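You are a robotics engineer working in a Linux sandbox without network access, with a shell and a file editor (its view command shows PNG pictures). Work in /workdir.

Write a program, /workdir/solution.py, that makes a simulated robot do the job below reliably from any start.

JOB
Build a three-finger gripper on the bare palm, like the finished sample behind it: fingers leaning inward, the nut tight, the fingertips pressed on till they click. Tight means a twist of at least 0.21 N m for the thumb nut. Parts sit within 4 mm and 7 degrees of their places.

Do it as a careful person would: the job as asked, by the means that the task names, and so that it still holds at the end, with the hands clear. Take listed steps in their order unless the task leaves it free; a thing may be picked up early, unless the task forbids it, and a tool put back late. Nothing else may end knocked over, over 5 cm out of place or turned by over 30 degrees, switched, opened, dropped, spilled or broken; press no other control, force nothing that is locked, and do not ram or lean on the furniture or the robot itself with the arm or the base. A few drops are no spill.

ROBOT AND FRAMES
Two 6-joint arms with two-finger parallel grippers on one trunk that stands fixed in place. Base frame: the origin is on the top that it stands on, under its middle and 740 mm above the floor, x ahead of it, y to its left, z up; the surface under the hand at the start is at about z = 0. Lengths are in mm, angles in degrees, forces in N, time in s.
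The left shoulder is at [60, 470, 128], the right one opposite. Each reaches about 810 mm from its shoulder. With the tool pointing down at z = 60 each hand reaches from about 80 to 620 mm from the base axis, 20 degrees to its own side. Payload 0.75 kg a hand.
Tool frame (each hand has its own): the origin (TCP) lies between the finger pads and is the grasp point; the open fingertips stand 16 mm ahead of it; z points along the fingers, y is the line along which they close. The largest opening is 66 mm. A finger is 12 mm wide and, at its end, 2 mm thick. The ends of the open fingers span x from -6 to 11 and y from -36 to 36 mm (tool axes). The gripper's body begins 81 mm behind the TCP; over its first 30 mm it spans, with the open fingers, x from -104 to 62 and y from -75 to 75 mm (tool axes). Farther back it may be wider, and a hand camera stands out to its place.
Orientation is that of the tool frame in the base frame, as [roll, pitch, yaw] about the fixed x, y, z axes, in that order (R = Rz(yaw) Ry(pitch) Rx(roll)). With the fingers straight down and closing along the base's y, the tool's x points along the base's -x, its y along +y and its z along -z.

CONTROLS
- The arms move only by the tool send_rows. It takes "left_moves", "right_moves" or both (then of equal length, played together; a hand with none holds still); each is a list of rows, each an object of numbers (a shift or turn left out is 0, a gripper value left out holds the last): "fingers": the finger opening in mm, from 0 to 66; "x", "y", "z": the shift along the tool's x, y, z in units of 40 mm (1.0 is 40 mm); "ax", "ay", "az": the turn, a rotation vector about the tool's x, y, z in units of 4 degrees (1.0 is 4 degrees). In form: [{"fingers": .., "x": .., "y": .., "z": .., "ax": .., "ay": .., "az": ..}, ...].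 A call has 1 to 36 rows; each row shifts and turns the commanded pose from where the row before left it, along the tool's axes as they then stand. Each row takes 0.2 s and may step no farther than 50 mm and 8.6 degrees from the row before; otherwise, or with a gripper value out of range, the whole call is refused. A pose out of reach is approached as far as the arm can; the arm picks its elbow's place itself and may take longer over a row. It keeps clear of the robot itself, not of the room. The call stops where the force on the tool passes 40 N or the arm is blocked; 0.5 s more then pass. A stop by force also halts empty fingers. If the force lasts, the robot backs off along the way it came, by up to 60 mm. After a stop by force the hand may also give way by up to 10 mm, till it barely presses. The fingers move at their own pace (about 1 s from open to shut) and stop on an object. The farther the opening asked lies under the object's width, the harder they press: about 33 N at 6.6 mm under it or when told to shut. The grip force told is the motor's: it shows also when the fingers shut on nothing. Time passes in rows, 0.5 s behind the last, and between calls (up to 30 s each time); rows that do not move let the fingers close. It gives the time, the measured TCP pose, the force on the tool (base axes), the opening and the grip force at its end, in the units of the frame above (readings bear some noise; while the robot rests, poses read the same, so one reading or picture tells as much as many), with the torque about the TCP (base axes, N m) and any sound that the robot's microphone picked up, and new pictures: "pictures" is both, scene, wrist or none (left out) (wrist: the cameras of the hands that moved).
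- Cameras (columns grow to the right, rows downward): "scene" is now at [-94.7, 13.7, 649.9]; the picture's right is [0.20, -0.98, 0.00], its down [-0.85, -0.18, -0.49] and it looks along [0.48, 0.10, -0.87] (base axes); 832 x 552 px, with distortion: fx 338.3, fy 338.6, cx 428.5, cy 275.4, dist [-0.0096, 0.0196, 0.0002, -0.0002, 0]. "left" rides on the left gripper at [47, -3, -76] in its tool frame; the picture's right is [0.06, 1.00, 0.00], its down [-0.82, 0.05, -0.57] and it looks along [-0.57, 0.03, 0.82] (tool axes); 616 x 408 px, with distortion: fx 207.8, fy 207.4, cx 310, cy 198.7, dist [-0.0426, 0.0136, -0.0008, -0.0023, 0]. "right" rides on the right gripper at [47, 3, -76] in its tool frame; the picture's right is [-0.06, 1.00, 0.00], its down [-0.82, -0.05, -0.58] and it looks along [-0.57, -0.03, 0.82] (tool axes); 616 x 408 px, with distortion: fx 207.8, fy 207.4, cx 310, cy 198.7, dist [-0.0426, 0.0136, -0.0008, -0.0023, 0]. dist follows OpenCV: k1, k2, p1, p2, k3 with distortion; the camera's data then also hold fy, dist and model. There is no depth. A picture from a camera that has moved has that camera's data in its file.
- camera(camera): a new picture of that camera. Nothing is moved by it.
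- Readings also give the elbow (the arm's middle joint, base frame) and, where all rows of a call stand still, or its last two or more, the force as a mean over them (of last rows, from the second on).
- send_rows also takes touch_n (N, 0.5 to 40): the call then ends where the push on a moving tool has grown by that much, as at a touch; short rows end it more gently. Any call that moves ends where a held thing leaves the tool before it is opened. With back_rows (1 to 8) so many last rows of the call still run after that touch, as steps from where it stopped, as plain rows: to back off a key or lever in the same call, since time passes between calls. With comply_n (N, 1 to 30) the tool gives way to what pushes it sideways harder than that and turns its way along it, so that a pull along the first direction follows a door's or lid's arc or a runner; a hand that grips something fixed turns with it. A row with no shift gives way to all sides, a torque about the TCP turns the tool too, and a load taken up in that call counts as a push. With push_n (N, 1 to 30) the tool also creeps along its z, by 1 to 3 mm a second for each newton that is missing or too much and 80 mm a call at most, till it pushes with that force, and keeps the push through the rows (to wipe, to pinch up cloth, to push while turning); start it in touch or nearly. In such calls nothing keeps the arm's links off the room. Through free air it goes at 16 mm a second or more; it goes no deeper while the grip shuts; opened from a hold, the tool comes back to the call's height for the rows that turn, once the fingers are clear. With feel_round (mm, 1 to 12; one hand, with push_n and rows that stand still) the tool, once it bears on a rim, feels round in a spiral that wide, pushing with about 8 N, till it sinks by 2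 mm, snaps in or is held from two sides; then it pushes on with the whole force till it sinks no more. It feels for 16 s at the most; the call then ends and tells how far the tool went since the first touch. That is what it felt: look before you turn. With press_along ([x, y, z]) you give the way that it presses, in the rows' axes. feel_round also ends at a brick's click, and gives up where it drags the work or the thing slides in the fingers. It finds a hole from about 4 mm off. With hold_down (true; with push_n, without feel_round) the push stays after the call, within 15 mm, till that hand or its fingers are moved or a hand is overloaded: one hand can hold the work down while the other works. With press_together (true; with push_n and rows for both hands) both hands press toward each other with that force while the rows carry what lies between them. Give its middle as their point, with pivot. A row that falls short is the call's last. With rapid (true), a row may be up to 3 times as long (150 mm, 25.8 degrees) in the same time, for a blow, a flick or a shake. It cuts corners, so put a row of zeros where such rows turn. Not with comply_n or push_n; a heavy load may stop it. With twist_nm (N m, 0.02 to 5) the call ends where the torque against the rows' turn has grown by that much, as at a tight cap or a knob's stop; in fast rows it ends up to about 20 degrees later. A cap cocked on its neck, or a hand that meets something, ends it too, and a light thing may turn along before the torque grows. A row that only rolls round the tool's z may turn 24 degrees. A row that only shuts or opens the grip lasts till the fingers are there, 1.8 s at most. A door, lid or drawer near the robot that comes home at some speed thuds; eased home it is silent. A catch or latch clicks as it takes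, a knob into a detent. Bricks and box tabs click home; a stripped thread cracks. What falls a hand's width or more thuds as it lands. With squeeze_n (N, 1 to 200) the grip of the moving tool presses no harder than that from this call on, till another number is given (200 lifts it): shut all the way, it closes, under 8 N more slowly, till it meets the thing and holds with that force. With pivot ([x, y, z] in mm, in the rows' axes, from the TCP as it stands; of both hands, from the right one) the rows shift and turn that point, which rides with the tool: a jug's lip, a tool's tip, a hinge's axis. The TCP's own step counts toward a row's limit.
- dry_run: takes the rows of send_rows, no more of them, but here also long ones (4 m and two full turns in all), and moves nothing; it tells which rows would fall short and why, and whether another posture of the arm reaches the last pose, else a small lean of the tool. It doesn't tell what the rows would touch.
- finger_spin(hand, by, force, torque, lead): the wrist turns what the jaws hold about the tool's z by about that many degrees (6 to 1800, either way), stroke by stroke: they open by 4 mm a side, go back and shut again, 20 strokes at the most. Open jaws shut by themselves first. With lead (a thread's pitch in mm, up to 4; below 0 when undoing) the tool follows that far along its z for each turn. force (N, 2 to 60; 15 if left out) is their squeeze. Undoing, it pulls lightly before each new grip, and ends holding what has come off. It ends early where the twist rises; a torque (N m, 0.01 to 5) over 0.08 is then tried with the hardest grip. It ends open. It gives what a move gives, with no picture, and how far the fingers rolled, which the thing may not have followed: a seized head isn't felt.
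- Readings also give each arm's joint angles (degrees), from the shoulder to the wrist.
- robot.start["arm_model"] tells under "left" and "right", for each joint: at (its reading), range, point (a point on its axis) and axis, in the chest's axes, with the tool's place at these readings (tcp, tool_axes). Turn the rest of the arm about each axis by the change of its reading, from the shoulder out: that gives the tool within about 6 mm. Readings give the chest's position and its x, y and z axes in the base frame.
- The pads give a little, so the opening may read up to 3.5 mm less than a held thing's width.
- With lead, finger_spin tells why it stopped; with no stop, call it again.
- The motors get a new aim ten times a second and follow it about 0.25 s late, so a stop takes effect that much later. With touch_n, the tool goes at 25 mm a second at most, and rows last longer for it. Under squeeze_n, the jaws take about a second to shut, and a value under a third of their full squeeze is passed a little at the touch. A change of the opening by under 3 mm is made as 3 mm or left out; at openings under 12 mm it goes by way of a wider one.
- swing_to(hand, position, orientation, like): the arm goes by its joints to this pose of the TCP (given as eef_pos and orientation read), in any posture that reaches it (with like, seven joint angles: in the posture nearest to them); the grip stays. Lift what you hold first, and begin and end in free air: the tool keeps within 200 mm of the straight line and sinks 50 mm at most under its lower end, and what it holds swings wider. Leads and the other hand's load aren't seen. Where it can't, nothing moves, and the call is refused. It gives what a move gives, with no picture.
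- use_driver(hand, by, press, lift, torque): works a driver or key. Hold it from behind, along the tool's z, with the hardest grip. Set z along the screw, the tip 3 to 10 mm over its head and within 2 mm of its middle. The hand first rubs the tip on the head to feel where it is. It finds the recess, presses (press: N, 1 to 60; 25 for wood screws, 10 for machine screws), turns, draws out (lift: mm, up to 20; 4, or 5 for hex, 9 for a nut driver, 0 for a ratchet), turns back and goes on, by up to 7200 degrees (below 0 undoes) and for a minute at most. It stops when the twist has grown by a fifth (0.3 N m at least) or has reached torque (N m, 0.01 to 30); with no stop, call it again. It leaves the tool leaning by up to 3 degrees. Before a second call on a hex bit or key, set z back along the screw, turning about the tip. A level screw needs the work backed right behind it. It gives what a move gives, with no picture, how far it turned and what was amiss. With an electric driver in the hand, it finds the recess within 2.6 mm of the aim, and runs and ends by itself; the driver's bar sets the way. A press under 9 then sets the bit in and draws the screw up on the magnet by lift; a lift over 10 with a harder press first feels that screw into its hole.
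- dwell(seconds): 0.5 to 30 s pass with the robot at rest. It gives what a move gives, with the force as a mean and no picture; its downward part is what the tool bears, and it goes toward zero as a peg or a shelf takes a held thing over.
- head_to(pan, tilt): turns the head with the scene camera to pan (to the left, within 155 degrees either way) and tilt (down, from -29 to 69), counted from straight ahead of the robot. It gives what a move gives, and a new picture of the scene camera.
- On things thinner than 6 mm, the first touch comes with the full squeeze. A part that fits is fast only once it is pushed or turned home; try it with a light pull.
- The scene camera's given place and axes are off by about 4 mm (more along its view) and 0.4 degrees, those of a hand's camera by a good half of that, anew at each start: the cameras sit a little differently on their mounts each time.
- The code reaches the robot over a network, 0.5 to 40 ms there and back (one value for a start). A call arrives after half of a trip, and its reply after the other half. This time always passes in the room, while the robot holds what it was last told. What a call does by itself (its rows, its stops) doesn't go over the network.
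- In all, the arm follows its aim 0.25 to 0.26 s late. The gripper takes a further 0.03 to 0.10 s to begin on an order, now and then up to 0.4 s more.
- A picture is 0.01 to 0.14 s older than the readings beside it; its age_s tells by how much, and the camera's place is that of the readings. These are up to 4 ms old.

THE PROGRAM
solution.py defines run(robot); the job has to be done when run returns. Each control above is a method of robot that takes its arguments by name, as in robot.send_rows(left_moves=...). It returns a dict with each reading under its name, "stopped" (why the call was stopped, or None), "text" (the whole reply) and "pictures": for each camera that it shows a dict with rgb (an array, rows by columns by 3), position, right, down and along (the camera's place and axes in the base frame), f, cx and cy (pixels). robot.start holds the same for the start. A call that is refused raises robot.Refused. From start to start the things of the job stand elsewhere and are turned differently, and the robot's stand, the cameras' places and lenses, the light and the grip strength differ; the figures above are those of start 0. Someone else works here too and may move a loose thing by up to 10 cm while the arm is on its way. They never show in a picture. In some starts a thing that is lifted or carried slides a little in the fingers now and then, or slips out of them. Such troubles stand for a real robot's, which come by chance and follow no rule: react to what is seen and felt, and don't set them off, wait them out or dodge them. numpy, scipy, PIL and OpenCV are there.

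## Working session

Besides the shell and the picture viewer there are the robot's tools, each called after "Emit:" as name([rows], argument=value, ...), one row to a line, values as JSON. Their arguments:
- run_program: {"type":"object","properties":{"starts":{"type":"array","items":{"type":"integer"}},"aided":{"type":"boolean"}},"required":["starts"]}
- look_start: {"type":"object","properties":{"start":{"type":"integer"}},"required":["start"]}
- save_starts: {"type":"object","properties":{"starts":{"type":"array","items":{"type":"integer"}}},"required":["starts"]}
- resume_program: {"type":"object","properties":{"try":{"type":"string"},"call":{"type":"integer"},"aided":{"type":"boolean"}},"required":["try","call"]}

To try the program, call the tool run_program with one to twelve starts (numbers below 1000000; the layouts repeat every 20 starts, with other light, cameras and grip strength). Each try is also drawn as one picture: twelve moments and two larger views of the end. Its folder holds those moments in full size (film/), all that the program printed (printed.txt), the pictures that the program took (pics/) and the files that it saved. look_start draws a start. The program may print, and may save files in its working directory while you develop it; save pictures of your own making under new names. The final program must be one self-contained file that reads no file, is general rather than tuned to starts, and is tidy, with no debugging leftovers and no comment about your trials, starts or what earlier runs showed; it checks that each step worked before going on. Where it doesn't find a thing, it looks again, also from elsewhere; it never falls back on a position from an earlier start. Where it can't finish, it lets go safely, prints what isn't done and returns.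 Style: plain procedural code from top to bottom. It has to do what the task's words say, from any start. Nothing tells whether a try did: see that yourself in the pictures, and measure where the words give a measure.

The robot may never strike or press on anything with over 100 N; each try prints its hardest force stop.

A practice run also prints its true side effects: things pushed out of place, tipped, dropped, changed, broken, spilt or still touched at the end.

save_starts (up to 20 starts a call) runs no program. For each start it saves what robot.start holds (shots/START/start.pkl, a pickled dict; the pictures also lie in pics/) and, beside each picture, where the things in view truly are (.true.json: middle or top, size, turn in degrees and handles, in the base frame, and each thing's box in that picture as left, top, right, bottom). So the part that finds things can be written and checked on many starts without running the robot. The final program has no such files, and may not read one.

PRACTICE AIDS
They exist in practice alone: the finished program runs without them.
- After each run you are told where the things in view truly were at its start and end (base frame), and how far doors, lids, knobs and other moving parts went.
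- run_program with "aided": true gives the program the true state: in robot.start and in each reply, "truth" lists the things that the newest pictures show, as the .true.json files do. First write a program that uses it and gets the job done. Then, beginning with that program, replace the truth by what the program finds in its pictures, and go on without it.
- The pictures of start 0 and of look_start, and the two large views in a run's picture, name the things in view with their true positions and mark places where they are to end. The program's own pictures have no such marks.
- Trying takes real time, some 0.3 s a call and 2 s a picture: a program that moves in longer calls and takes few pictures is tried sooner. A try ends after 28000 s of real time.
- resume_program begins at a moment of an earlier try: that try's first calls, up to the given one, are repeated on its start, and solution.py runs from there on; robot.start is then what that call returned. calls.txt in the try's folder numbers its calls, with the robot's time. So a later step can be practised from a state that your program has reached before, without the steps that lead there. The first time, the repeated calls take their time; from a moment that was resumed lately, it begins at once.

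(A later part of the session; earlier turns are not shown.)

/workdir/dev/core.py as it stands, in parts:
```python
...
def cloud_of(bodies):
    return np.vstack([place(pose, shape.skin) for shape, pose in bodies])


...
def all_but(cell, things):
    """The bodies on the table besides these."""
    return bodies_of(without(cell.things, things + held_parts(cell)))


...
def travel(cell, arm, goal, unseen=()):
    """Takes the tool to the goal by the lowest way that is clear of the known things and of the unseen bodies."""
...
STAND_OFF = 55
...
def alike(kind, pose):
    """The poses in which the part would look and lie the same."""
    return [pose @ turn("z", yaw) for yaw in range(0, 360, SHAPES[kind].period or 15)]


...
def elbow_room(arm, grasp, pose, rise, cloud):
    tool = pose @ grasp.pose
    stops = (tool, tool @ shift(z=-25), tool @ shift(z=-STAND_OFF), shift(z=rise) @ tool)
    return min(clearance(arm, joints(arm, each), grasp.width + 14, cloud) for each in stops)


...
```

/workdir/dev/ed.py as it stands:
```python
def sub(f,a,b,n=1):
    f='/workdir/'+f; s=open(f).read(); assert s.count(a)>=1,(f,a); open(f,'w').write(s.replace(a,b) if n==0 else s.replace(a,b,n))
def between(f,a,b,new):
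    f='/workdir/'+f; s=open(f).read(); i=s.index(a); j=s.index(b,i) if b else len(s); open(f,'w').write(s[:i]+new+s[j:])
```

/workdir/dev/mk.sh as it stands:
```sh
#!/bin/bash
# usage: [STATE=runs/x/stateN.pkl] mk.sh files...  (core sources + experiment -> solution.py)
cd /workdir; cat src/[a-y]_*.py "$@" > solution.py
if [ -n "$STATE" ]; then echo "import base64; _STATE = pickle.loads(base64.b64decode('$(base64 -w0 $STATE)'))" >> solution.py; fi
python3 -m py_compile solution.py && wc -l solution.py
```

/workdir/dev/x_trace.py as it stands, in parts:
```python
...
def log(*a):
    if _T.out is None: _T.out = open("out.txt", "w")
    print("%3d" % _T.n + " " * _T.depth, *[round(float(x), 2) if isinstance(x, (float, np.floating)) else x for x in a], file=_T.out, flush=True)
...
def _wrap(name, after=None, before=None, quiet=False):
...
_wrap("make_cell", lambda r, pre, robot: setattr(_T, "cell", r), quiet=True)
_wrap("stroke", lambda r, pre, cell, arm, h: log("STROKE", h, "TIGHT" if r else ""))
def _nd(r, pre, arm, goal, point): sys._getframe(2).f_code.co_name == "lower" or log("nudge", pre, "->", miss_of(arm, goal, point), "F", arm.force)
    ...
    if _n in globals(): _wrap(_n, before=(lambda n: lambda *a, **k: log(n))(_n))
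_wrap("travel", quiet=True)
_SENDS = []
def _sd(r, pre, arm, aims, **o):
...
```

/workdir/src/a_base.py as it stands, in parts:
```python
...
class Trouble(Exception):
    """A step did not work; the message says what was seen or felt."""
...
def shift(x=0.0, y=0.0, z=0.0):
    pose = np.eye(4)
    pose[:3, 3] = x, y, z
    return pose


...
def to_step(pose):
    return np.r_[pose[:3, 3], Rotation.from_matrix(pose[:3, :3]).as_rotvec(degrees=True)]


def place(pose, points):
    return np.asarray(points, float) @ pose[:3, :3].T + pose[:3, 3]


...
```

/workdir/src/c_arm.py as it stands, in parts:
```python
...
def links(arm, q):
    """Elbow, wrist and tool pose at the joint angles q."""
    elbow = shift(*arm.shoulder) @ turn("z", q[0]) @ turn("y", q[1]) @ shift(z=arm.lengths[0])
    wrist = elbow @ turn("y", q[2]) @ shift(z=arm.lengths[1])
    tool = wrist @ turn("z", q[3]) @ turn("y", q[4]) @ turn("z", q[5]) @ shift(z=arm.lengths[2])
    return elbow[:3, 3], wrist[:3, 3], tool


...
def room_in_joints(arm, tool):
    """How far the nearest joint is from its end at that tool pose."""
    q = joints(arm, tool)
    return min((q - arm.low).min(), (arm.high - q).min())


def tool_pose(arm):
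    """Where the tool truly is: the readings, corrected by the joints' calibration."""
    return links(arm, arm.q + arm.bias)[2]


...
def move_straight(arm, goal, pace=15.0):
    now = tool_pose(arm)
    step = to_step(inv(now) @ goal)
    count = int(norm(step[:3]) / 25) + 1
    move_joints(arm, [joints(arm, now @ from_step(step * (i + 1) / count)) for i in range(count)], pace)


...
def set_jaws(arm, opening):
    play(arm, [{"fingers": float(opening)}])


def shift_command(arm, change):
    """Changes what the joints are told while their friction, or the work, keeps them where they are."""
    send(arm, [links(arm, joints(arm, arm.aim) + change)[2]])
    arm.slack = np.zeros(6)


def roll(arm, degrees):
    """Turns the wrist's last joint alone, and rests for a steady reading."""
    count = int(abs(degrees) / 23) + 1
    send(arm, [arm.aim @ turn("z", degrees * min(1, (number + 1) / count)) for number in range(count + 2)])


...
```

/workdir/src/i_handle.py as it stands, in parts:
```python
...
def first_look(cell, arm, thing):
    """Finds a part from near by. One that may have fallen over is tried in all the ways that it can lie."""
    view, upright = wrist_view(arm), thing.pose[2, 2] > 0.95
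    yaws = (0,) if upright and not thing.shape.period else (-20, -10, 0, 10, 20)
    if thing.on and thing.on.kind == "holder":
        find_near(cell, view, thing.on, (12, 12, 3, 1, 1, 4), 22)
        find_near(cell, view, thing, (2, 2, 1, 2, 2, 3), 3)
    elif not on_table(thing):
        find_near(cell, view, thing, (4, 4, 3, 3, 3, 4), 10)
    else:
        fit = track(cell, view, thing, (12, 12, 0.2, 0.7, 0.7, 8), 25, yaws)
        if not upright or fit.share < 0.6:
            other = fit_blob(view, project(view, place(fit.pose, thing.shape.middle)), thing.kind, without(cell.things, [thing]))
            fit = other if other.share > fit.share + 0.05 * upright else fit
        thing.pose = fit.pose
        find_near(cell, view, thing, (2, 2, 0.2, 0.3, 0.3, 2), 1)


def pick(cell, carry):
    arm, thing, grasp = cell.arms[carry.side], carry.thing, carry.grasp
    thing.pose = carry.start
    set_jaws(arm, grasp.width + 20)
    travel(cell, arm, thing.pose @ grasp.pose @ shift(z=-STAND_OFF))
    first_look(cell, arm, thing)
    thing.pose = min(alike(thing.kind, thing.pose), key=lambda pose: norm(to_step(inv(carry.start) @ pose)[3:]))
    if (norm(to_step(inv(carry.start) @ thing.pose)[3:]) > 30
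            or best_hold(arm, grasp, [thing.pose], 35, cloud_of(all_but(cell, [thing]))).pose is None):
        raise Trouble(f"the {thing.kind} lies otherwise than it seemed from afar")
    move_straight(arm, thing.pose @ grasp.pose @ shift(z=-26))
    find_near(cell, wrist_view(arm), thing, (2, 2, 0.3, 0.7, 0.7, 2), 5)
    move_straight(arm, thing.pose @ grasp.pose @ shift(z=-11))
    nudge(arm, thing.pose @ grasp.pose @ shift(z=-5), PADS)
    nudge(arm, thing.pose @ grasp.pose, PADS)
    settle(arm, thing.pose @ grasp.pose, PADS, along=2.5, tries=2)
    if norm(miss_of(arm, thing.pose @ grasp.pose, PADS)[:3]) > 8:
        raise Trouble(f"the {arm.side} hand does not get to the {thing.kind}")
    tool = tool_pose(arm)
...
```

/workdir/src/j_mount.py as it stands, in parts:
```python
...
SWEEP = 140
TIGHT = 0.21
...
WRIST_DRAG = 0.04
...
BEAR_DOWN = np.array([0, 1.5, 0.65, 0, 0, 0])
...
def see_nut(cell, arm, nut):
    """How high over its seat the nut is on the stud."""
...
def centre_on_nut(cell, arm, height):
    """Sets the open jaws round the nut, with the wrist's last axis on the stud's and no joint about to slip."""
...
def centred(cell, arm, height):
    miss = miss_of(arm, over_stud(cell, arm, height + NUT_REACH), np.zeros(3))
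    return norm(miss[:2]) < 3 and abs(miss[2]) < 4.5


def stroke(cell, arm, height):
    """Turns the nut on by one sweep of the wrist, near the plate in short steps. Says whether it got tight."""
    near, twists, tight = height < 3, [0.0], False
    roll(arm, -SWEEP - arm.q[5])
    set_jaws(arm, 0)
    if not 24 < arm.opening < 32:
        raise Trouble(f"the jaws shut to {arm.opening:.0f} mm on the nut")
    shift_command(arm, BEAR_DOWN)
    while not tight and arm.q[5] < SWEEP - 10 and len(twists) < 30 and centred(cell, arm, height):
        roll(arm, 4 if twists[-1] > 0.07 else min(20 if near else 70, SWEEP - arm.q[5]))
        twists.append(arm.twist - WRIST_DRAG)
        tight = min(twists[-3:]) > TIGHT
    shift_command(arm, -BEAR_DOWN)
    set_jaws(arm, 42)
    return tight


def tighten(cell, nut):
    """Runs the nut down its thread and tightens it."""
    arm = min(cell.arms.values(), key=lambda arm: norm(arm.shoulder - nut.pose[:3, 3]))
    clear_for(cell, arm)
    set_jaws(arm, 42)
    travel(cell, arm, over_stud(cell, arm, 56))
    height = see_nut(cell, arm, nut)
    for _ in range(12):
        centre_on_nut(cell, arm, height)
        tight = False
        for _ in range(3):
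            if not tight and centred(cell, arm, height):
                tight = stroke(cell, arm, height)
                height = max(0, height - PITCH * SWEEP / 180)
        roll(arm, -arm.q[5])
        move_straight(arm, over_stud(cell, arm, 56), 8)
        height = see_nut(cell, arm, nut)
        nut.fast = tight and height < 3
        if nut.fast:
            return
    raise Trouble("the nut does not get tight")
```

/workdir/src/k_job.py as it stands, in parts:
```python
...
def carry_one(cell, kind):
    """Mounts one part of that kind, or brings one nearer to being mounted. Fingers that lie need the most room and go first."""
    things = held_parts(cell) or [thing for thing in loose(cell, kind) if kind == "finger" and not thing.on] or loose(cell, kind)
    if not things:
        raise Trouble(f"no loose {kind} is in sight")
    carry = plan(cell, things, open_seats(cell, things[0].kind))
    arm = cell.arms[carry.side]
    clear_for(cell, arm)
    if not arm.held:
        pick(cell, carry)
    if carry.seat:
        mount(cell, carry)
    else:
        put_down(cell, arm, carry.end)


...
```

View /workdir/runs/020_start126/film.png

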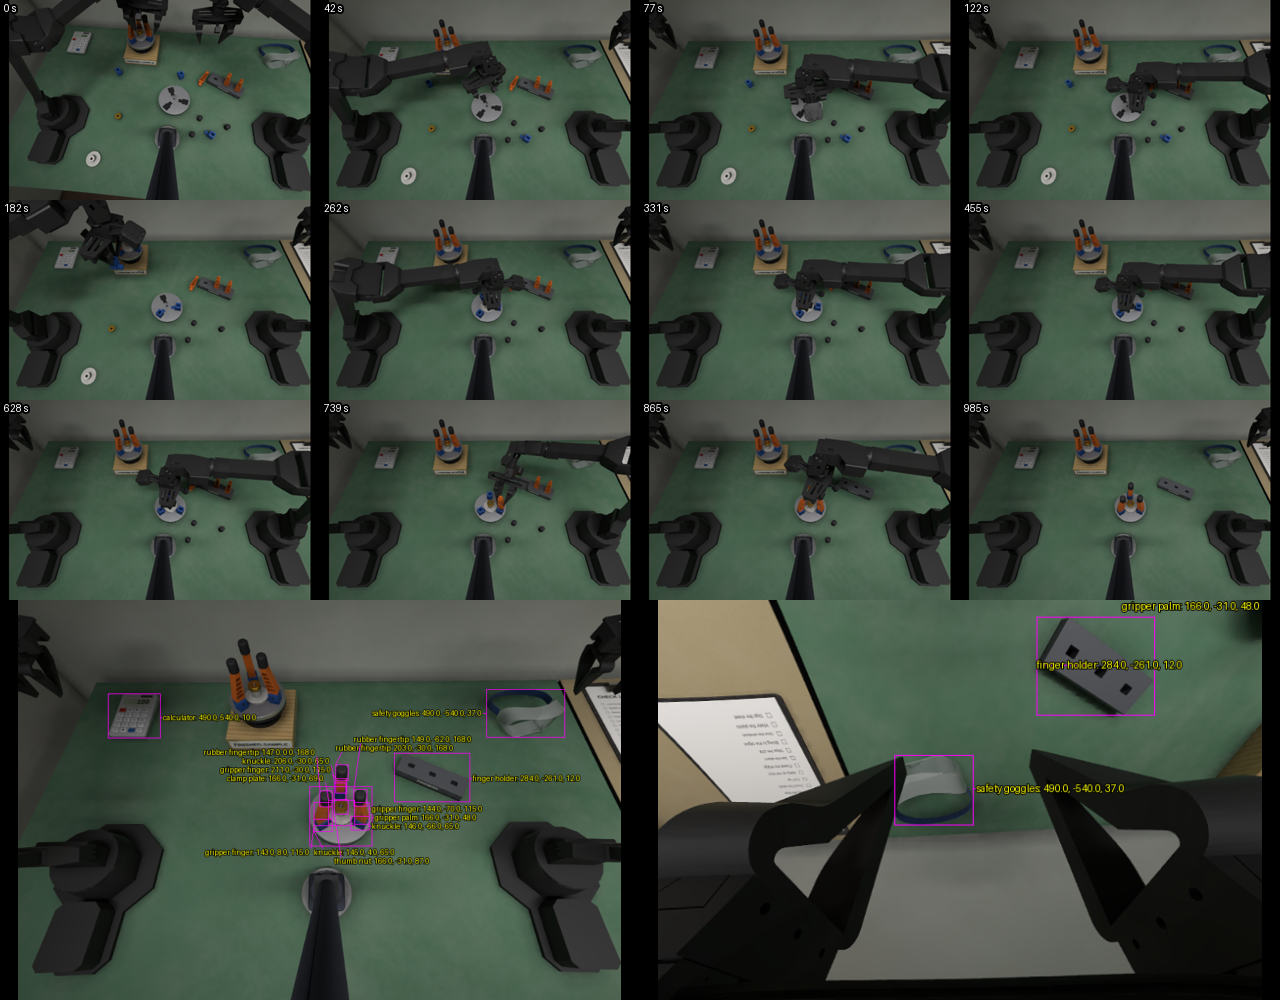

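```bash
cd /workdir && grep -E "roll|nut height|STROKE" runs/020_start126/out.txt | awk '{$1=$1};1' | sed 's/roll //; s/twist //' | cut -c1-120 | sed -n 1,210p
```

```text
169 nut height 7.78 palm [162.56 -16.39] 20.15 None
176 -143 -0.011 q6 -139.86 open 41.4 F [-0.6 1.9 0.9] off [ 0.58 0.41 30.35]
179 70 0.050 q6 -70.34 open 28.3 F [-0.6 -4.3 11.5] off [ 1.18 -1.69 30.08]
180 70 0.030 q6 -0.17 open 28.3 F [-0.4 -3.1 13.9] off [-0.71 -2.29 29.8 ]
181 70 0.000 q6 69.74 open 28.3 F [-1.7 -2.5 7.3] off [-1.81 -1.18 28.88]
182 70 0.029 q6 139.79 open 28.3 F [-0.8 3.8 10.8] off [-1. 0.22 28.47]
184 STROKE 7.78
185 -280 0.040 q6 -139.77 open 42.3 F [-0.9 -1.8 -1. ] off [-0.11 -0.08 29.17]
188 70 0.080 q6 -70.64 open 29.0 F [-0.8 -3.1 6.2] off [ 0.48 -1.38 28.89]
189 70 0.019 q6 -0.08 open 29.0 F [-0.5 -0.6 13.2] off [-0.51 -1.78 28.71]
190 70 0.030 q6 69.87 open 29.0 F [-0.6 -2.5 6.2] off [-1.01 -0.97 28.1 ]
191 70 0.021 q6 139.72 open 28.8 F [-0.1 0.4 6.6] off [-0.71 -0.17 27.69]
193 STROKE 6.81
194 -280 -0.020 q6 -139.76 open 41.9 F [ 0.1 0. -0.4] off [-0. 0.33 28.49]
197 70 0.031 q6 -70.5 open 29.2 F [-0.3 -2.3 5.1] off [ 0.49 -1.37 28.1 ]
198 70 0.049 q6 -0.17 open 29.2 F [-2.3 -4.4 8.4] off [-0.6 -1.67 27.51]
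199 70 0.028 q6 69.72 open 29.2 F [-0.1 -1.3 12.9] off [-1.2 -0.86 27.11]
200 70 0.030 q6 139.88 open 29.2 F [-0.1 0.5 5. ] off [-0.8 -0.16 26.7 ]
202 STROKE 5.84
203 -140 -0.011 q6 0.41 open 42.1 F [0.2 2. 0.2] off [-0.2 0.33 28. ]
205 nut height 5.52 palm [162.49 -16.23] 20.04 None
211 -143 -0.050 q6 -139.62 open 42.1 F [ 0. -1.3 -1.3] off [ 0.42 0.12 26.16]
214 70 0.060 q6 -70.53 open 28.3 F [ 1.2 1.1 14.2] off [ 1.21 -0.97 24.87]
215 70 0.030 q6 0.04 open 28.3 F [-1.1 -2.3 10.6] off [-0.08 -1.77 24.08]
216 70 0.040 q6 69.9 open 28.3 F [-0.1 0.3 10.7] off [-1.07 -0.96 23.88]
217 70 0.040 q6 140.07 open 28.3 F [1.4 6.5 8.9] off [-0.87 0.14 23.26]
219 STROKE 5.52
220 -280 -0.040 q6 -139.43 open 42.3 F [-0.7 -1. -0.2] off [ 0.72 -1.26 23.58]
223 70 -0.010 q6 -70.08 open 28.3 F [ 0.7 3.1 12.4] off [ 0.02 -0.76 23.27]
224 70 0.019 q6 -0.05 open 28.3 F [ 1.2 4.3 11.4] off [ 0.12 -0.55 22.87]
225 70 0.039 q6 69.81 open 28.3 F [ 0.2 4.3 13.2] off [ 0.21 -0.55 22.07]
226 70 0.049 q6 139.9 open 28.3 F [ 1.1 3.4 11.3] off [ 0.21 -0.85 21.77]
228 STROKE 4.55
229 -280 -0.020 q6 -139.25 open 42.3 F [-0.6 -1.8 -0.8] off [ 0.23 -1.06 23.9 ]
232 70 0.051 q6 -70.24 open 29.2 F [ 0.4 -0.6 12.7] off [ 0.22 -0.96 23.48]
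233 70 0.039 q6 -0.05 open 29.0 F [ 0.4 1.4 12.1] off [-0.08 -1.15 22.78]
234 70 0.080 q6 70.04 open 29.0 F [0.3 1. 8.9] off [-0.37 -0.85 22.39]
235 70 0.010 q6 139.97 open 29.0 F [-0.3 1.2 9.2] off [-0.27 -0.25 22.29]
237 STROKE 3.57
238 -140 -0.010 q6 0.25 open 42.1 F [-0.5 -1. -0.2] off [-0.17 -0.55 22.69]
240 nut height 2.22 palm [162.5 -15.96] 20.02 None
246 -143 -0.010 q6 -139.68 open 42.1 F [0.4 2.6 0. ] off [-0.57 1.03 22.87]
249 20 0.040 q6 -120.46 open 29.0 F [ 0.7 0.5 13.2] off [ 0.62 -0.07 22.5 ]
250 20 0.051 q6 -100.62 open 29.0 F [ 0. -0.2 14.4] off [ 0.81 -0.67 22.59]
251 20 0.061 q6 -80.63 open 29.0 F [ 0.3 -0.8 14. ] off [ 0.81 -0.97 22.5 ]
252 20 0.061 q6 -60.68 open 29.0 F [ 0.1 -1.4 13.2] off [ 0.62 -1.17 22.41]
253 20 0.060 q6 -40.44 open 29.0 F [ 0. -4.5 11.2] off [ 0.41 -1.27 22.1 ]
254 20 0.039 q6 -20.3 open 29.0 F [-0.5 -2.3 11.6] off [ 0.13 -1.37 22.01]
255 20 0.070 q6 -0.53 open 29.0 F [-2.2 -4.2 10.4] off [-0.38 -1.67 21.91]
256 20 0.039 q6 19.92 open 29.0 F [-0.9 -2.5 10.1] off [-0.67 -1.57 21.71]
257 20 0.019 q6 39.75 open 29.0 F [-0.6 -3.8 9.3] off [-0.96 -1.16 21.52]
258 20 0.040 q6 59.89 open 29.0 F [ 0.9 0.9 10.5] off [-1.16 -0.86 21.41]
259 20 0.050 q6 79.9 open 29.0 F [ 0.3 0.2 11.2] off [-1.26 -0.66 21.32]
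260 20 0.039 q6 99.75 open 28.8 F [-1.5 0.1 10.9] off [-1.16 -0.36 21.21]
261 20 0.009 q6 119.63 open 28.8 F [-0.3 2.7 12.2] off [-1.07 -0.06 21.1 ]
262 20 0.020 q6 139.75 open 28.8 F [ 0.6 3.2 12.8] off [-0.77 0.04 21. ]
264 STROKE 2.22
265 -280 -0.020 q6 -139.51 open 41.9 F [-0.1 -0.4 0.1] off [-0.36 0.04 20.69]
268 20 0.060 q6 -120.59 open 28.3 F [-0.9 -1.1 11.5] off [ 0.32 -0.36 20.8 ]
269 20 0.080 q6 -100.43 open 28.3 F [-0.1 -1.5 10.8] off [ 0.42 -0.56 20.7 ]
270 20 0.060 q6 -80.53 open 28.3 F [ 0.4 -1.4 10.9] off [ 0.32 -0.65 20.3 ]
271 20 0.059 q6 -60.12 open 28.3 F [-0.5 -0.5 9.8] off [ 0.22 -0.85 20.21]
272 20 0.030 q6 -40.35 open 28.3 F [-0.7 -2.4 7.5] off [ 0.12 -0.95 20.12]
273 20 0.049 q6 -20.12 open 28.3 F [-1. -2.2 7.4] off [-0.17 -1.05 19.92]
274 20 0.039 q6 -0.09 open 28.3 F [ 0.3 -2.3 8.3] off [-0.38 -1.35 20.12]
275 20 0.009 q6 19.89 open 28.3 F [ 0.2 -0.6 8.5] off [-0.37 -1.25 19.32]
276 20 0.029 q6 39.79 open 28.3 F [ 0.8 -0.5 8.7] off [-0.48 -1.24 19.22]
277 20 0.019 q6 59.65 open 28.3 F [ 0.3 -0.7 7.5] off [-0.57 -1.04 19.12]
278 20 0.119 q6 79.25 open 28.3 F [-0.8 -0.8 7. ] off [-0.67 -0.94 19.02]
279 4 0.159 q6 83.19 open 28.3 F [0.5 4.2 9.9] off [-0.77 -0.94 19.02]
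280 4 0.189 q6 87.23 open 28.3 F [-0.4 -0.4 7.9] off [-0.95 -0.54 19.02]
281 4 0.279 q6 90.92 open 28.3 F [0.3 1.1 6.4] off [-1.25 -0.54 18.93]
282 4 0.220 q6 95.2 open 28.5 F [0.5 2. 7.6] off [-1.64 -0.24 18.64]
283 4 0.220 q6 99.19 open 28.8 F [-0.1 3.6 9. ] off [-2.63 0.06 18.83]
284 4 0.120 q6 103.71 open 28.3 F [-0.6 5.7 10.5] off [-3.62 0.76 18.52]
286 STROKE 1.25
287 -244 -0.020 q6 -139.88 open 42.3 F [0.7 3.7 1. ] off [-0.46 0.46 18.81]
290 20 0.190 q6 -121.21 open 28.3 F [0.6 2.4 8.7] off [-0.08 -0.63 18.03]
291 4 0.340 q6 -117.21 open 28.3 F [1.6 3.4 7.7] off [-0.37 -0.73 17.84]
292 4 0.328 q6 -113.07 open 28.5 F [1.4 2.5 4.3] off [ 0.05 -0.73 17.02]
294 STROKE 0.28
295 112 -0.020 q6 -0.19 open 41.6 F [ 0.7 1.1 -1.2] off [-0.47 -0.83 17.72]
297 nut height 1.18 palm [162.49 -17.05] 18.63 None
303 -143 0.010 q6 -139.64 open 41.6 F [0.2 3.4 1.2] off [ 0.46 -2.24 22.11]
306 20 0.142 q6 -120.84 open 28.5 F [-0.4 6.6 10. ] off [-3.03 -2.13 20.61]
308 STROKE 1.18
309 120 0.010 q6 -0.3 open 41.4 F [-1. -1.3 -0.7] off [ 0.05 -3.54 21.02]
311 nut height 0.98 palm [162.3 -18.16] 18.31 None
317 -143 0.000 q6 -139.71 open 41.4 F [0.4 2.8 0.5] off [ 0.91 0. 20.28]
320 20 0.230 q6 -120.94 open 28.1 F [3.7 5.5 9. ] off [ 5.49 -0.69 19.49]
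322 STROKE 0.98
323 120 -0.020 q6 0.06 open 42.1 F [0.3 0.3 0.1] off [ 1.01 -0.09 19.88]
325 nut height 0.45 palm [163.16 -20.23] 15.35 None
331 -143 0.020 q6 -139.87 open 42.1 F [-1. -4.3 -0.6] off [-0.04 0.14 22.24]
334 20 0.230 q6 -121.17 open 28.1 F [ 3.3 -0.3 7.3] off [ 4.14 0.55 21.15]
336 STROKE 0.45
337 -20 -0.011 q6 -140.0 open 42.1 F [ 0.4 1.7 -0.5] off [ 1.65 1.06 21.05]
340 20 0.200 q6 -120.78 open 27.8 F [ 3.6 1.3 10.6] off [ 4.73 0.07 19.76]
342 STROKE 0
343 -20 -0.019 q6 -139.88 open 41.9 F [-0.6 0.7 0.1] off [ 1.05 1.06 20.05]
346 20 0.170 q6 -121.0 open 27.6 F [2.5 0. 6.6] off [ 4.93 0.27 18.87]
348 STROKE 0
349 120 0.010 q6 -0.18 open 41.6 F [ 0.5 -0.9 -0.2] off [ 1.16 0.76 20.18]
351 nut height 0.97 palm [162.93 -21.49] 13.73 None
357 -144 -0.041 q6 -139.64 open 41.6 F [0.4 3.4 0.5] off [ 1.08 0.78 21.54]
360 20 0.150 q6 -121.14 open 28.3 F [3. 5. 8.8] off [ 3.77 0.1 19.46]
362 STROKE 0.97
363 -20 0.009 q6 -139.7 open 42.1 F [0.8 1.4 0.3] off [ 1.17 -0.21 19.57]
366 20 0.130 q6 -120.76 open 28.3 F [ 2.9 4. 10. ] off [ 3.36 -0.4 18.65]
368 STROKE 0
369 -20 -0.039 q6 -139.76 open 42.3 F [-1.1 -0.8 -1.6] off [ 0.29 -0.9 18.96]
372 20 0.130 q6 -120.94 open 28.5 F [2. 0.1 6.6] off [ 3.07 -1.69 18.09]
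374 STROKE 0
375 121 0.010 q6 0.37 open 41.6 F [-0.2 0.1 0. ] off [ 1.57 -1.5 18.69]
377 nut height 0.98 palm [163. -23.39] 10.71 None
384 -143 -0.029 q6 -140.15 open 41.6 F [-1.4 -1.6 -1.7] off [-0.79 -1.87 19.85]
387 20 0.270 q6 -121.27 open 29.0 F [ 2.8 4.2 10.9] off [ 1.91 -1.36 19.04]
388 4 0.160 q6 -116.97 open 28.5 F [2.5 1.5 9.6] off [ 3.1 -1.56 19.04]
390 STROKE 0.98
391 -24 -0.020 q6 -139.87 open 41.6 F [-0.7 0.3 -1.1] off [ 0.2 -2.16 19.17]
394 20 0.330 q6 -121.27 open 29.0 F [1.8 0.2 6.2] off [ 1.5 -2.94 17.38]
396 STROKE 0.01
397 120 0.031 q6 0.32 open 42.1 F [-0.4 -0.2 -0.4] off [ 0.01 -2.55 18.17]
399 nut height 0.71 palm [162.53 -26.5 ] 10.12 None
406 -143 -0.000 q6 -139.65 open 42.1 F [ 0.6 0.6 -0.7] off [ 1.31 0.03 21.13]
409 20 0.250 q6 -121.58 open 29.0 F [ 2.7 4.6 13. ] off [ 1.51 -0.15 18.96]
410 4 0.240 q6 -117.62 open 29.0 F [ 2.3 3.8 12.4] off [ 2.4 -0.15 18.94]
411 4 0.229 q6 -113.27 open 28.5 F [ 3.4 3.3 12.5] off [ 3.29 -0.05 18.64]
413 STROKE 0.71
414 -28 -0.019 q6 -139.65 open 41.4 F [-1. -0.8 -1.2] off [ 0.51 0.45 19.04]
417 20 0.300 q6 -121.47 open 28.8 F [ 1.9 3.2 10.2] off [ 1.31 -0.44 17.75]
418 4 0.310 q6 -116.91 open 28.8 F [2. 2.7 9.5] off [ 2.12 -0.24 17.74]
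419 4 0.180 q6 -112.72 open 28.5 F [2.1 3.5 9.5] off [ 3.21 -0.44 17.84]
421 STROKE 0
422 -28 0.019 q6 -139.52 open 41.4 F [-0.7 0. -0.1] off [ 1.7 -1.65 18.76]
425 20 0.260 q6 -121.1 open 28.8 F [ 1.2 -0.1 7.2] off [ 1.61 -0.84 17.38]
426 4 0.240 q6 -117.02 open 29.0 F [2.4 3.4 6.2] off [ 2.01 -0.94 17.08]
427 4 0.130 q6 -112.64 open 28.5 F [2.4 0.8 5.1] off [ 2.9 -1.23 17.09]
429 STROKE 0
430 112 0.000 q6 0.32 open 41.6 F [-0.9 -2.3 -1.2] off [ 1.21 -1.34 17.48]
432 nut height 1.0 palm [162.66 -27.77] 11.94 None
438 -144 -0.030 q6 -139.6 open 41.6 F [-0.5 -0.9 0.5] off [ 1.48 0.47 21.5 ]
441 20 0.260 q6 -121.38 open 28.8 F [ 1.7 2.6 10. ] off [ 1.08 -0.2 17.5 ]
443 STROKE 1.0
444 -20 -0.010 q6 -139.42 open 41.6 F [-0.7 -1.2 -0.8] off [ 1.08 -0.71 18.63]
447 20 0.270 q6 -121.49 open 28.5 F [-0.8 -0.2 8.4] off [ 1.58 -0.69 17.05]
448 4 0.250 q6 -117.49 open 28.8 F [ 0.2 -1. 7.2] off [ 1.98 -0.79 16.66]
450 STROKE 0.02
451 116 0.010 q6 -0.03 open 41.9 F [0.1 2. 0.4] off [ 1.87 0.01 17.13]
453 nut height 0.93 palm [162.11 -29.1 ] 11.62 None
459 -143 -0.009 q6 -140.13 open 41.9 F [-0.9 -1.3 -0.8] off [ 0.24 -1.32 21.72]
462 20 0.350 q6 -121.82 open 28.5 F [ 0.5 3.2 12. ] off [ 0.15 -1.1 18.83]
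463 4 0.310 q6 -118.15 open 28.8 F [0.8 2.4 9.8] off [ 1.03 -1.2 19.02]
464 4 0.270 q6 -113.68 open 29.0 F [ 0.8 2.9 10.9] off [ 1.92 -0.9 19.21]
466 STROKE 0.93 TIGHT
467 113 0.020 q6 0.05 open 42.1 F [0.9 0.4 1.1] off [ 1.53 -1.1 20.13]
469 nut height 1.01 palm [162.2 -30.5] 10.21 None
```

```bash
cd /workdir && awk '$1>=469 && $1<=503' runs/020_start126/out.txt | grep -v nudge | cut -c1-230; echo; awk '$1<=16' runs/020_start125/out.txt | cut -c1-200;  awk '$1>=324 && $1<=336' runs/020_start125/out.txt | cut -c1-230; echo; awk '$1>=48 && $1<=60' runs/020_start107/out.txt | cut -c1-330
```

```text
469  track palm share 0.67 amt 253 cover 0.69 [ 0.09 -1.28  0.16  0.22 -0.05 -1.7 ]
469  nut height 1.01 palm [162.2 -30.5] 10.21 None
469 plan finger right pitch 105 w 24.4 cost 29.09 from [ 269.01 -134.67    9.02] to [307.72  17.02   9.  ] RELAY 2.7s real 498s
469 pick
472  track finger share 0.78 amt 97 cover 0.73 [ 0.4  -2.91 -0.05 -0.12 -0.16 -1.4 ]
472  track finger share 0.85 amt 105 cover 0.73 [-0.01  0.    0.1   0.01 -0.01  0.02]
474  track finger share 0.74 amt 87 cover 0.69 [-0.13  0.03  0.64  0.09  0.3   0.18]
480  grip share 0.79 amt 86 change [ 0.42 -2.68 -0.5 ] vs plan [ 0.81 -0.39 -3.27 -0.23 -0.62  1.15] open 24.2
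480 put_down
482  grip share 0.84 amt 91 change [ 0.08 -0.06  0.12] vs plan [ 0.88 -0.53 -3.33 -0.27 -0.5   1.26] open 24.2
485  let_go
487 plan finger right pitch 45 w 20.0 cost 13.57 from [307.82  16.99   9.  ] to [145.4  -76.64  65.75] seat 4.6s real 522s
487 pick
490  track finger share 0.57 amt 90 cover 0.87 [-2.86  6.61 -1.34 -0.87 -1.57 -0.39]
490  track finger share 0.74 amt 93 cover 0.85 [ 0.    0.16  0.09 -0.03 -0.22  0.12]
490  TROUBLE in pick : the finger lies otherwise than it seemed from afar
490 back_off
495 survey stand 459 175 -2/0; sample* 459 175 -2/0; palm 163 -30 2/1; plate* 162 -31 2/1; knuckle* 211 -28 2/1; knuckle* 137 11 122/1; knuckle* 140 -73 -118/1; nut* 162 -31 2/1; holder 280 -259 63/0; finger* 255 -307 -116/0; fing
495 plan finger left pitch -105 w 18.0 cost 23.9 from [359.26 -51.63  18.17] to [308.23 120.    18.14] RELAY 4.3s real 540s
495 pick
498  track finger share 0.45 amt 46 cover 0.76 [ 6.   -1.15 -0.04 -0.02  0.1   9.67]
498  track finger share 0.91 amt 126 cover 0.87 [ 0.38  0.4   0.18  0.04  0.02 -2.63]
498  TROUBLE in pick : the finger lies otherwise than it seemed from afar
498 back_off
503 survey stand 459 175 -2/0; sample* 459 175 -2/0; palm 163 -30 2/1; plate* 162 -31 2/1; knuckle* 211 -28 2/1; knuckle* 137 11 122/1; knuckle* 140 -73 -118/1; nut* 162 -31 2/1; holder 280 -259 63/0; finger* 255 -307 -116/0; fing
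503 plan finger right pitch 45 w 20.0 cost 13.45 from [307.47  18.     9.64] to [140.07 -73.48  65.64] seat 4.6s real 561s
503 pick

  0 back_off
  5 survey stand 616 117 -6/0; sample* 616 117 -6/0; palm 347 -86 19/0; plate 390 121 -0/0; knuckle 241 56 120/0; knuckle 490 243 135/0; knuckle 428 224 -118/0; nut 464 161 0/0; holder 379 -310 92/0; 
  5 calibrate
  8  mount [ 0.5  -1.36  1.37  0.06  0.05 -0.06] 1.0
  8  track palm share 0.58 amt 143 cover 0.89 [  5.96 -15.56   5.99  -2.8   -5.44  -3.06]
  8  misfit 0.58 [ 1.55 -0.17 -0.71 -2.75  5.32 -1.47 -0.   -0.   -0.   -0.   -0.    0.  ]
 10  mount [ 0.51 -1.43  1.37  0.02  0.02 -0.09] 1.0
 10  track palm share 0.91 amt 183 cover 0.91 [-0.83  0.21  1.37  1.5   0.96 -1.48]
 10  misfit 3.9 [ 1.   -0.32 -0.03 -1.57  3.94 -4.72  0.    0.   -0.   -0.    0.    0.  ]
 12  mount [ 0.47 -1.41  1.33  0.02  0.04 -0.1 ] 1.0
 12  track palm share 0.70 amt 188 cover 0.75 [ 6.07 -0.58  3.42  0.61 -0.21  0.32]
 12  misfit 5.23 [ 0.86 -1.39  2.09 -1.39  2.57 -5.4  -0.   -0.   -0.   -0.   -0.   -0.  ]
 14  mount [ 0.43 -1.37  1.28  0.04  0.08 -0.07] 0.99
 14  track palm share 0.74 amt 146 cover 0.85 [-8.23 -2.47 -3.28  0.63  1.05 -0.91]
 14  misfit 8.21 [ 1.28 -0.72  1.08 -2.04  2.18 -3.89 -0.    0.    0.   -0.   -0.   -0.  ]
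 14  TROUBLE in calibrate : the sights of the palm disagree
 14 back_off
324  track palm share 0.80 amt 342 cover 0.66 [-0.4  -0.84 -0.08  0.28  0.14 -0.68]
324  nut height 1.24 palm [350.14 -85.19] 19.02 None
324 plan finger right pitch 0 w 18.0 cost 0.64 from [ 390.67 -247.29    5.65] to [ 340.13 -133.32   65.41] seat 1.4s real 364s
324 pick
327  track holder share 0.32 amt 54 cover 0.90 [ 1.19 -0.11 -1.75 -0.11  0.62  1.67]
327  TROUBLE in pick : the holder is not where it was seen
327 back_off
332 survey stand 621 119 -6/0; sample* 621 119 -6/0; palm 350 -85 19/1; plate* 349 -85 19/1; knuckle* 313 -54 139/1; knuckle* 395 -70 19/1; knuckle* 340 -133 -101/1; nut* 349 -86 19/1; tip 152 -209 0/0; tip 161 -150 -0/0; tip 159 
332 plan finger right pitch 0 w 18.0 cost 0.64 from [ 391.11 -247.62    5.78] to [ 340.13 -133.32   65.41] seat 1.4s real 377s
332 pick
335  track holder share 0.65 amt 107 cover 0.83 [-3.1   4.05 -1.82  0.81 -0.28  5.41]
335  track finger share 0.86 amt 61 cover 0.86 [-0.57  0.28 -0.3   0.01  0.5   1.32]

 48  lower 3.8 at [ 0.11 -0.28  3.  ] rot [-1.69  0.27 -0.23] F [-0.5  1.5  2.1]
 49  lower -3.0 at [-0.08 -0.34 -0.23] rot [-1.1  -0.11 -0.22] F [ 0.6  1.6 14.1]
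 49  let_go
 52   track palm share 0.93 amt 93 cover 0.90 [-0.11  0.04 -0.11  0.08 -0.18 -0.11]
 52   seatfit knuckle share 0.80 cover 0.76 [-0.21  0.28  0.39 -0.43  0.55 -0.07] True
 52  SEATED knuckle None
 52 plan knuckle left pitch 0 w 24.0 cost 1.77 from [21.16 99.58 -0.23] to [203.04  67.55  47.76] seat 1.4s real 71s
 52 pick
 53  TROUBLE in travel : the left arm has no clear way
 53 back_off
 58 survey stand 465 172 -0/0; sample* 465 172 -0/0; palm 155 69 118/1; plate 254 -71 -0/0; knuckle* 129 28 -122/1; knuckle 77 -70 -141/0; knuckle 21 100 -56/0; nut 306 271 0/0; holder 294 -235 107/0; finger* 309 -287 -73/0; finger* 293 -235 -73/0; finger* 276 -182 -73/0; tip 172 -285 0/0; tip 191 -202 -0/0; tip 93 -173 0/0
 58 plan knuckle left pitch 0 w 24.0 cost 1.77 from [21.16 99.58 -0.23] to [203.04  67.55  47.76] seat 1.4s real 78s
 58 pick
```

```bash
cd /workdir && cat src/b_shapes.py | sed -n 1,144p
```

```text
# ---------------------------------------------------------------- shapes

def block(x0, x1, half_y, z0, z1):
    corners = ((x0, -half_y), (x1, -half_y), (x1, half_y), (x0, half_y))
    return np.array([[x, y, z] for z in (z0, z1) for x, y in corners], float)


def ring(radius, z, count=24, x=0.0):
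    """Edge samples round a level circle. A sample is a point and the piece of edge that it stands for."""
    a = np.linspace(0, 2 * np.pi, count, endpoint=False)
    spokes = radius * np.c_[np.cos(a), np.sin(a), 0 * a]
    return np.c_[spokes + [x, 0, z], np.cross([0, 0, a[1]], spokes)]


def lathe(*profile, x=0.0):
    """Corners of a convex round body with the profile (radius, z), ..."""
    return np.vstack([ring(radius, z, 20, x)[:, :3] for radius, z in profile])


def line(a, b, spacing=2.5):
    """Edge samples along a straight edge."""
    a, b = np.array(a, float), np.array(b, float)
    count = max(1, int(norm(b - a) / spacing))
    along = (np.arange(count)[:, None] + 1) / (count + 1)
    return np.c_[a + along * (b - a), np.tile((b - a) / count, (count, 1))]


def outline(corners, spacing=2.5):
    return np.vstack([line(a, b, spacing) for a, b in zip(corners, np.roll(corners, -1, axis=0))])


def prism_edges(corners, spacing=2.5):
    low, high = np.split(corners, 2)
    return np.vstack([outline(low, spacing), outline(high, spacing)] + [line(a, b, spacing) for a, b in zip(low, high)])


def place_edges(pose, edges):
    return np.c_[place(pose, edges[:, :3]), edges[:, 3:] @ pose[:3, :3].T]


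def planes_of(corners):
    return np.unique(np.round(ConvexHull(corners).equations, 5), axis=0)


def make_shape(solids, edges=(), rounds=(), spacing=5.0, colour=None, sides=(), period=360):
    """A body made of convex solids.

    Rounds are upright cylinders (radius, z0, z1, x) whose flanks show as edges. Sides are the directions
    that can point down when it has fallen over. Turned by the period about its z, it looks the same.
    """
    planes = [planes_of(solid) for solid in solids]
    skin = list(solids)
    for solid, faces in zip(solids, planes):
        axes = [np.linspace(a, b, int((b - a) / spacing) + 2) for a, b in zip(solid.min(0), solid.max(0))]
        grid = np.stack(np.meshgrid(*axes), -1).reshape(-1, 3)
        depth = (grid @ faces[:, :3].T + faces[:, 3]).max(1)
        skin.append(grid[(depth < 0.01) & (depth > -0.8 * spacing)])
    corners = np.vstack(solids)
    middle = (corners.min(0) + corners.max(0)) / 2
    rests = []
    for down in ((0, 0, -1), *sides):
        rest = turn("y", angle_between(np.array(down), -UP)) @ turn("z", -heading(down))
        rests.append(shift(*-place(rest, middle)[:2], -place(rest, corners)[:, 2].min()) @ rest)
    return Record(solids=solids, planes=planes, edges=np.vstack([np.zeros((0, 6)), *edges]), rounds=rounds,
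                  skin=np.vstack(skin), corners=corners, middle=middle, colour=colour, rests=rests, period=period,
                  radius=norm(corners - middle, axis=1).max())


PALM_TOP = 58.0
STUD_TOP = 96.0
PEG_X = -12.0


def palm_shape():
    half = [(19.2, 8.05), (35.3, 8.05), (35.3, 13.1), (61.7, 13.1)]
    pocket = [[x, -y, PALM_TOP] for x, y in half] + [[x, y, PALM_TOP] for x, y in half[::-1]]
    edges = [ring(69, PALM_TOP, 110), ring(69, PALM_TOP - 11.5, 40)]
    edges += [outline(place(turn("z", a), pocket), 3.2) for a in (0, 120, 240)]
    solids = [lathe((69, 38), (69, PALM_TOP)), lathe((52, 0), (52, 38)), lathe((4, PALM_TOP), (4, STUD_TOP))]
    return make_shape(solids, edges, [(4, PALM_TOP, STUD_TOP - 2, 0)], 7, "grey", period=120)


def knuckle_shape():
    body, toe = block(-11.85, 11.85, 11.8, 0.2, 37.8), block(-27.9, -11, 6.8, 0.2, 11.3)
    toe_edges = prism_edges(toe)
    edges = [prism_edges(body), toe_edges[toe_edges[:, 0] < -13], outline(block(-7.8, 7.8, 5.9, 0, 37.8)[4:], 2)]
    sides = [(0, 1, 0), (0, -1, 0), (1, 0, 0), (-26.5, 0, 16.1), (0, 0, 1)]
    return make_shape([body, toe], edges, colour="blue", sides=sides)


def finger_shape():
    def ends(z, inset=0.0):
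        rise = max(0.0, z - 24.8) / 65.4
        return -12.2 - 6.7 * rise + inset, 12.2 - 17.3 * rise - inset

    def face(y, heights, inset=0.0):
        return [[ends(z, inset)[0], y, z] for z in heights] + [[ends(z, inset)[1], y, z] for z in heights[::-1]]

    half = 9.0
    tenon, foot = block(-6.7, 6.7, 4.5, 0, 19), block(*ends(18), half, 18, 24.8)
    blade = np.array(face(-half, (24.8, 90.2)) + face(half, (24.8, 90.2)))
    tenon_edges = prism_edges(tenon)
    edges = [tenon_edges[tenon_edges[:, 2] < 17], ring(4, 98, 12, PEG_X)]
    edges += [outline(np.array(face(y, (18, 24.8, 90.2))), 3) for y in (-half, half)]
    edges += [line([x, -half, z], [x, half, z]) for z in (18, 90.2) for x in ends(z)]
    edges += [outline(np.array(face(y, (z, z + 7.45), 2.8)), 4) for y in (-half, half) for z in 25.4 + 10.55 * np.arange(5)]
    sides = [(0, 1, 0), (0, -1, 0), (65.4, 0, 17.3), (-72.2, 0, -6.7)]
    return make_shape([tenon, foot, blade, lathe((4, 90), (4, 98), x=PEG_X)], edges, [(4, 90.2, 97, PEG_X)],
                      colour="orange", sides=sides)


SHAPES = {
    "palm": palm_shape(),
    "knuckle": knuckle_shape(),
    "finger": finger_shape(),
    "plate": make_shape([lathe((29, 0), (29, 5.4)), lathe((11.9, 5), (11.9, 22))],
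                        [ring(29, 5.4, 60), ring(11.9, 22, 28), ring(11.9, 5.4, 28), ring(4.6, 22, 16), ring(29, 0, 30)],
                        [(11.9, 5.4, 22, 0)], colour="white", sides=[(0, 0, 1), (16.6, 0, 17.1)], period=0),
    "nut": make_shape([lathe((14.8, 5), (14.8, 15)), lathe((7.5, 0), (7.5, 6))],
                      [ring(14.8, 15, 40), ring(14.8, 5, 40), ring(4.9, 15, 16), ring(7.5, 0, 20)],
                      [(14.8, 5, 15, 0)], colour="brass", sides=[(0, 0, 1), (1, 0, 0)], period=0),
    "tip": make_shape([lathe((11, 0), (11, 23), (8, 27))], [ring(11, 0, 40), ring(10, 25, 30)], [(11, 0, 23, 0)],
                      colour="black", sides=[(1, 0, 0)], period=0),
    "holder": make_shape([block(-85, 85, 28, 0, 24)], [prism_edges(block(-85, 85, 28, 0, 24), 6)], spacing=8,
                         colour="laden", period=180),
    "stand": make_shape([block(-88, 88, 88, 0, 40)], [prism_edges(block(-88, 88, 88, 0, 40), 8)], spacing=12,
                        colour="wood", period=0),
    "sample": make_shape([lathe((54, 40), (54, 78)), lathe((71, 78), (71, 100), (52, 228))], spacing=10),
    "base": make_shape([lathe((118, 0), (118, 20)), lathe((72, 0), (72, 160)), block(-290, 0, 62, 0, 70)], spacing=20),
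    "mast": make_shape([lathe((55, 0), (55, 48)), block(-42, 42, 38, 48, 108),
                        place(shift(z=90) @ turn("y", -24), block(-24, 24, 22, 0, 520))], spacing=12),
}

# One jaw, with y counted outward from its gripping face; its mirror image; and the rest of the hand.
JAW = np.array([[x, y, z] for z, xs, ys in ((16.5, (-1.6, 8.2), (0, 2.2)), (-14, (-12.5, 14.5), (1.5, 15)),
                                            (-44, (-25, 28), (4, 27)), (-81, (-24, 26), (6, 27)))
                for x in xs for y in ys], float)
JAW_EDGES = np.vstack([line((8.2, 0, 16), (-1.6, 0, 16), 1.5), line((-2.5, 0.25, 13.5), (-19, 4.8, -32), 2),
                       line((8.5, 2.8, 14.5), (13.7, 13.8, -11.3), 2)])
JAWS = {side: make_shape([JAW * [1, side, 1]], [JAW_EDGES * [1, side, 1, 1, side, 1]], spacing=8) for side in (1, -1)}
HAND = make_shape([block(-30, 30, 78, -125, -81), block(-106, 0, 26, -135, -81), block(20, 64, 12, -95, -64),
                   block(-35, 35, 35, -225, -110)], spacing=15)
```

```bash
cd /workdir && cat > /tmp/e1.py <<'EOF'
from ed import *
J='src/j_mount.py'; H='src/i_handle.py'; K='src/k_job.py'
between(J,'def stroke(cell, arm, height):','def tighten(cell, nut):','''def is_tight(twists):
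    """Judged by the three highest twists felt, with some to spare unless many tries have got no more."""
    snug = sorted(twist for twist in twists if twist > 0.1)
    return len(snug) > 2 and np.mean(snug[-3:]) > TIGHT + (0.05 if len(snug) < 20 else 0.01)


def stroke(cell, arm, height, twists):
    """Turns the nut on by one sweep of the wrist, in short steps near the plate, and notes the twists felt."""
    roll(arm, -SWEEP - arm.q[5])
    set_jaws(arm, 0)
    if not 24 < arm.opening < 32:
        raise Trouble(f"the jaws shut to {arm.opening:.0f} mm on the nut")
    shift_command(arm, BEAR_DOWN)
    for _ in range(30):
        if is_tight(twists) or arm.q[5] > SWEEP - 10 or not centred(cell, arm, height):
            break
        snug = twists[-1] > 0.07 or max(twists) > 0.15
        roll(arm, 4 if snug else min(20 if height < 3 else 70, SWEEP - arm.q[5]))
        twists.append(arm.twist - WRIST_DRAG)
    shift_command(arm, -BEAR_DOWN)
    set_jaws(arm, 42)


''')
sub(J,'''    height = see_nut(cell, arm, nut)
    for _ in range(12):
        centre_on_nut(cell, arm, height)
        tight = False
        for _ in range(3):
            if not tight and centred(cell, arm, height):
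                tight = stroke(cell, arm, height)
''','''    height, twists = see_nut(cell, arm, nut), [0.0]
    for _ in range(14):
        centre_on_nut(cell, arm, height)
        for _ in range(3):
            if not is_tight(twists) and centred(cell, arm, height):
                stroke(cell, arm, height, twists)
''')
sub(J,'''        nut.fast = tight and height < 3
        if nut.fast:
''','''        twists = twists if height < 3 else [0.0]
        nut.fast = is_tight(twists)
        if nut.fast:
''')
sub(H,'(12, 12, 3, 1, 1, 4), 22)','(12, 12, 3, 1, 1, 4), 22, range(-8, 9, 4))')
between(H,'def pick(cell, carry):','    move_straight(arm, thing.pose @ grasp.pose @ shift(z=-26))','''def approach(cell, carry):
    """Brings the open hand before the part and looks at it. Says whether the planned grasp still serves."""
    arm, thing, grasp = cell.arms[carry.side], carry.thing, carry.grasp
    thing.pose = carry.start
    set_jaws(arm, grasp.width + 20)
    travel(cell, arm, thing.pose @ grasp.pose @ shift(z=-STAND_OFF))
    first_look(cell, arm, thing)
    thing.pose = min(alike(thing.kind, thing.pose), key=lambda pose: norm(to_step(inv(carry.start) @ pose)[3:]))
    return (norm(to_step(inv(carry.start) @ thing.pose)[3:]) < 30 and room_in_joints(arm, thing.pose @ grasp.pose) > 3
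            and elbow_room(arm, grasp, thing.pose, 35, cloud_of(all_but(cell, [thing]))) > 0)


def pick(cell, carry):
    arm, thing, grasp = cell.arms[carry.side], carry.thing, carry.grasp
''')
sub(K,'''    if not arm.held:
        pick(cell, carry)
''','''    if not arm.held:
        if not approach(cell, carry):
            return
        pick(cell, carry)
''')
T='dev/x_trace.py'
sub(T,'lambda r, pre, cell, arm, h: log("STROKE", h, "TIGHT" if r else "")','lambda r, pre, cell, arm, h, tw: log("STROKE", h, "TIGHT" if is_tight(tw) else "")')
sub(T,'_wrap("travel", quiet=True)','_wrap("travel", quiet=True)\n_wrap("approach", lambda r, pre, *a: r or log("TROUBLE in approach : replan"))')
EOF
PYTHONPATH=dev python3 /tmp/e1.py && cat > dev/x_drop.py <<'EOF'


# ================= development only: lets parts fall on purpose to try the recovery
_D = Record(rng=None, count=0, kinds=[])
_move_joints = move_joints
def move_joints(arm, goals, pace=30.0):
    caller = sys._getframe(1).f_code.co_name
    if _D.rng is None:
        _D.rng = np.random.default_rng(int(abs(arm.robot.start["pictures"]["scene"]["position"][0]) * 1000) + int(arm.robot.start["pictures"]["scene"]["rgb"].sum()) % 1000)
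    if caller == "travel" and arm.held and _D.count < 3 and arm.held.kind not in _D.kinds and _D.rng.random() < DROP_P[arm.held.kind]:
        _D.count += 1; _D.kinds.append(arm.held.kind)
        way = [arm.q + arm.bias] + list(goals)
        length = np.r_[0, np.cumsum([norm(place(links(arm, b)[2], (0, 0, 0)) - place(links(arm, a)[2], (0, 0, 0))) for a, b in zip(way, way[1:])])]
        at = _D.rng.random() * length[-1]; i = np.searchsorted(length, at) - 1
        _move_joints(arm, way[1:i + 1] + [way[i] + (way[i + 1] - way[i]) * (at - length[i]) / (length[i + 1] - length[i])], pace)
        log("TROUBLE in TEST : drop", arm.held.kind, tool_pose(arm)[:3, 3].round())
        set_jaws(arm, arm.grasp.width + 10); set_jaws(arm, 0)
        e = Trouble("test drop of the " + arm.held.kind); e.seen = 1
        raise e
    return _move_joints(arm, goals, pace)
DROP_P = dict(knuckle=0.15, plate=0.35, nut=0.4, finger=0.25, tip=0.35)
EOF
dev/mk.sh dev/x_trace.py dev/x_drop.py
```

```text
1904 solution.py
```

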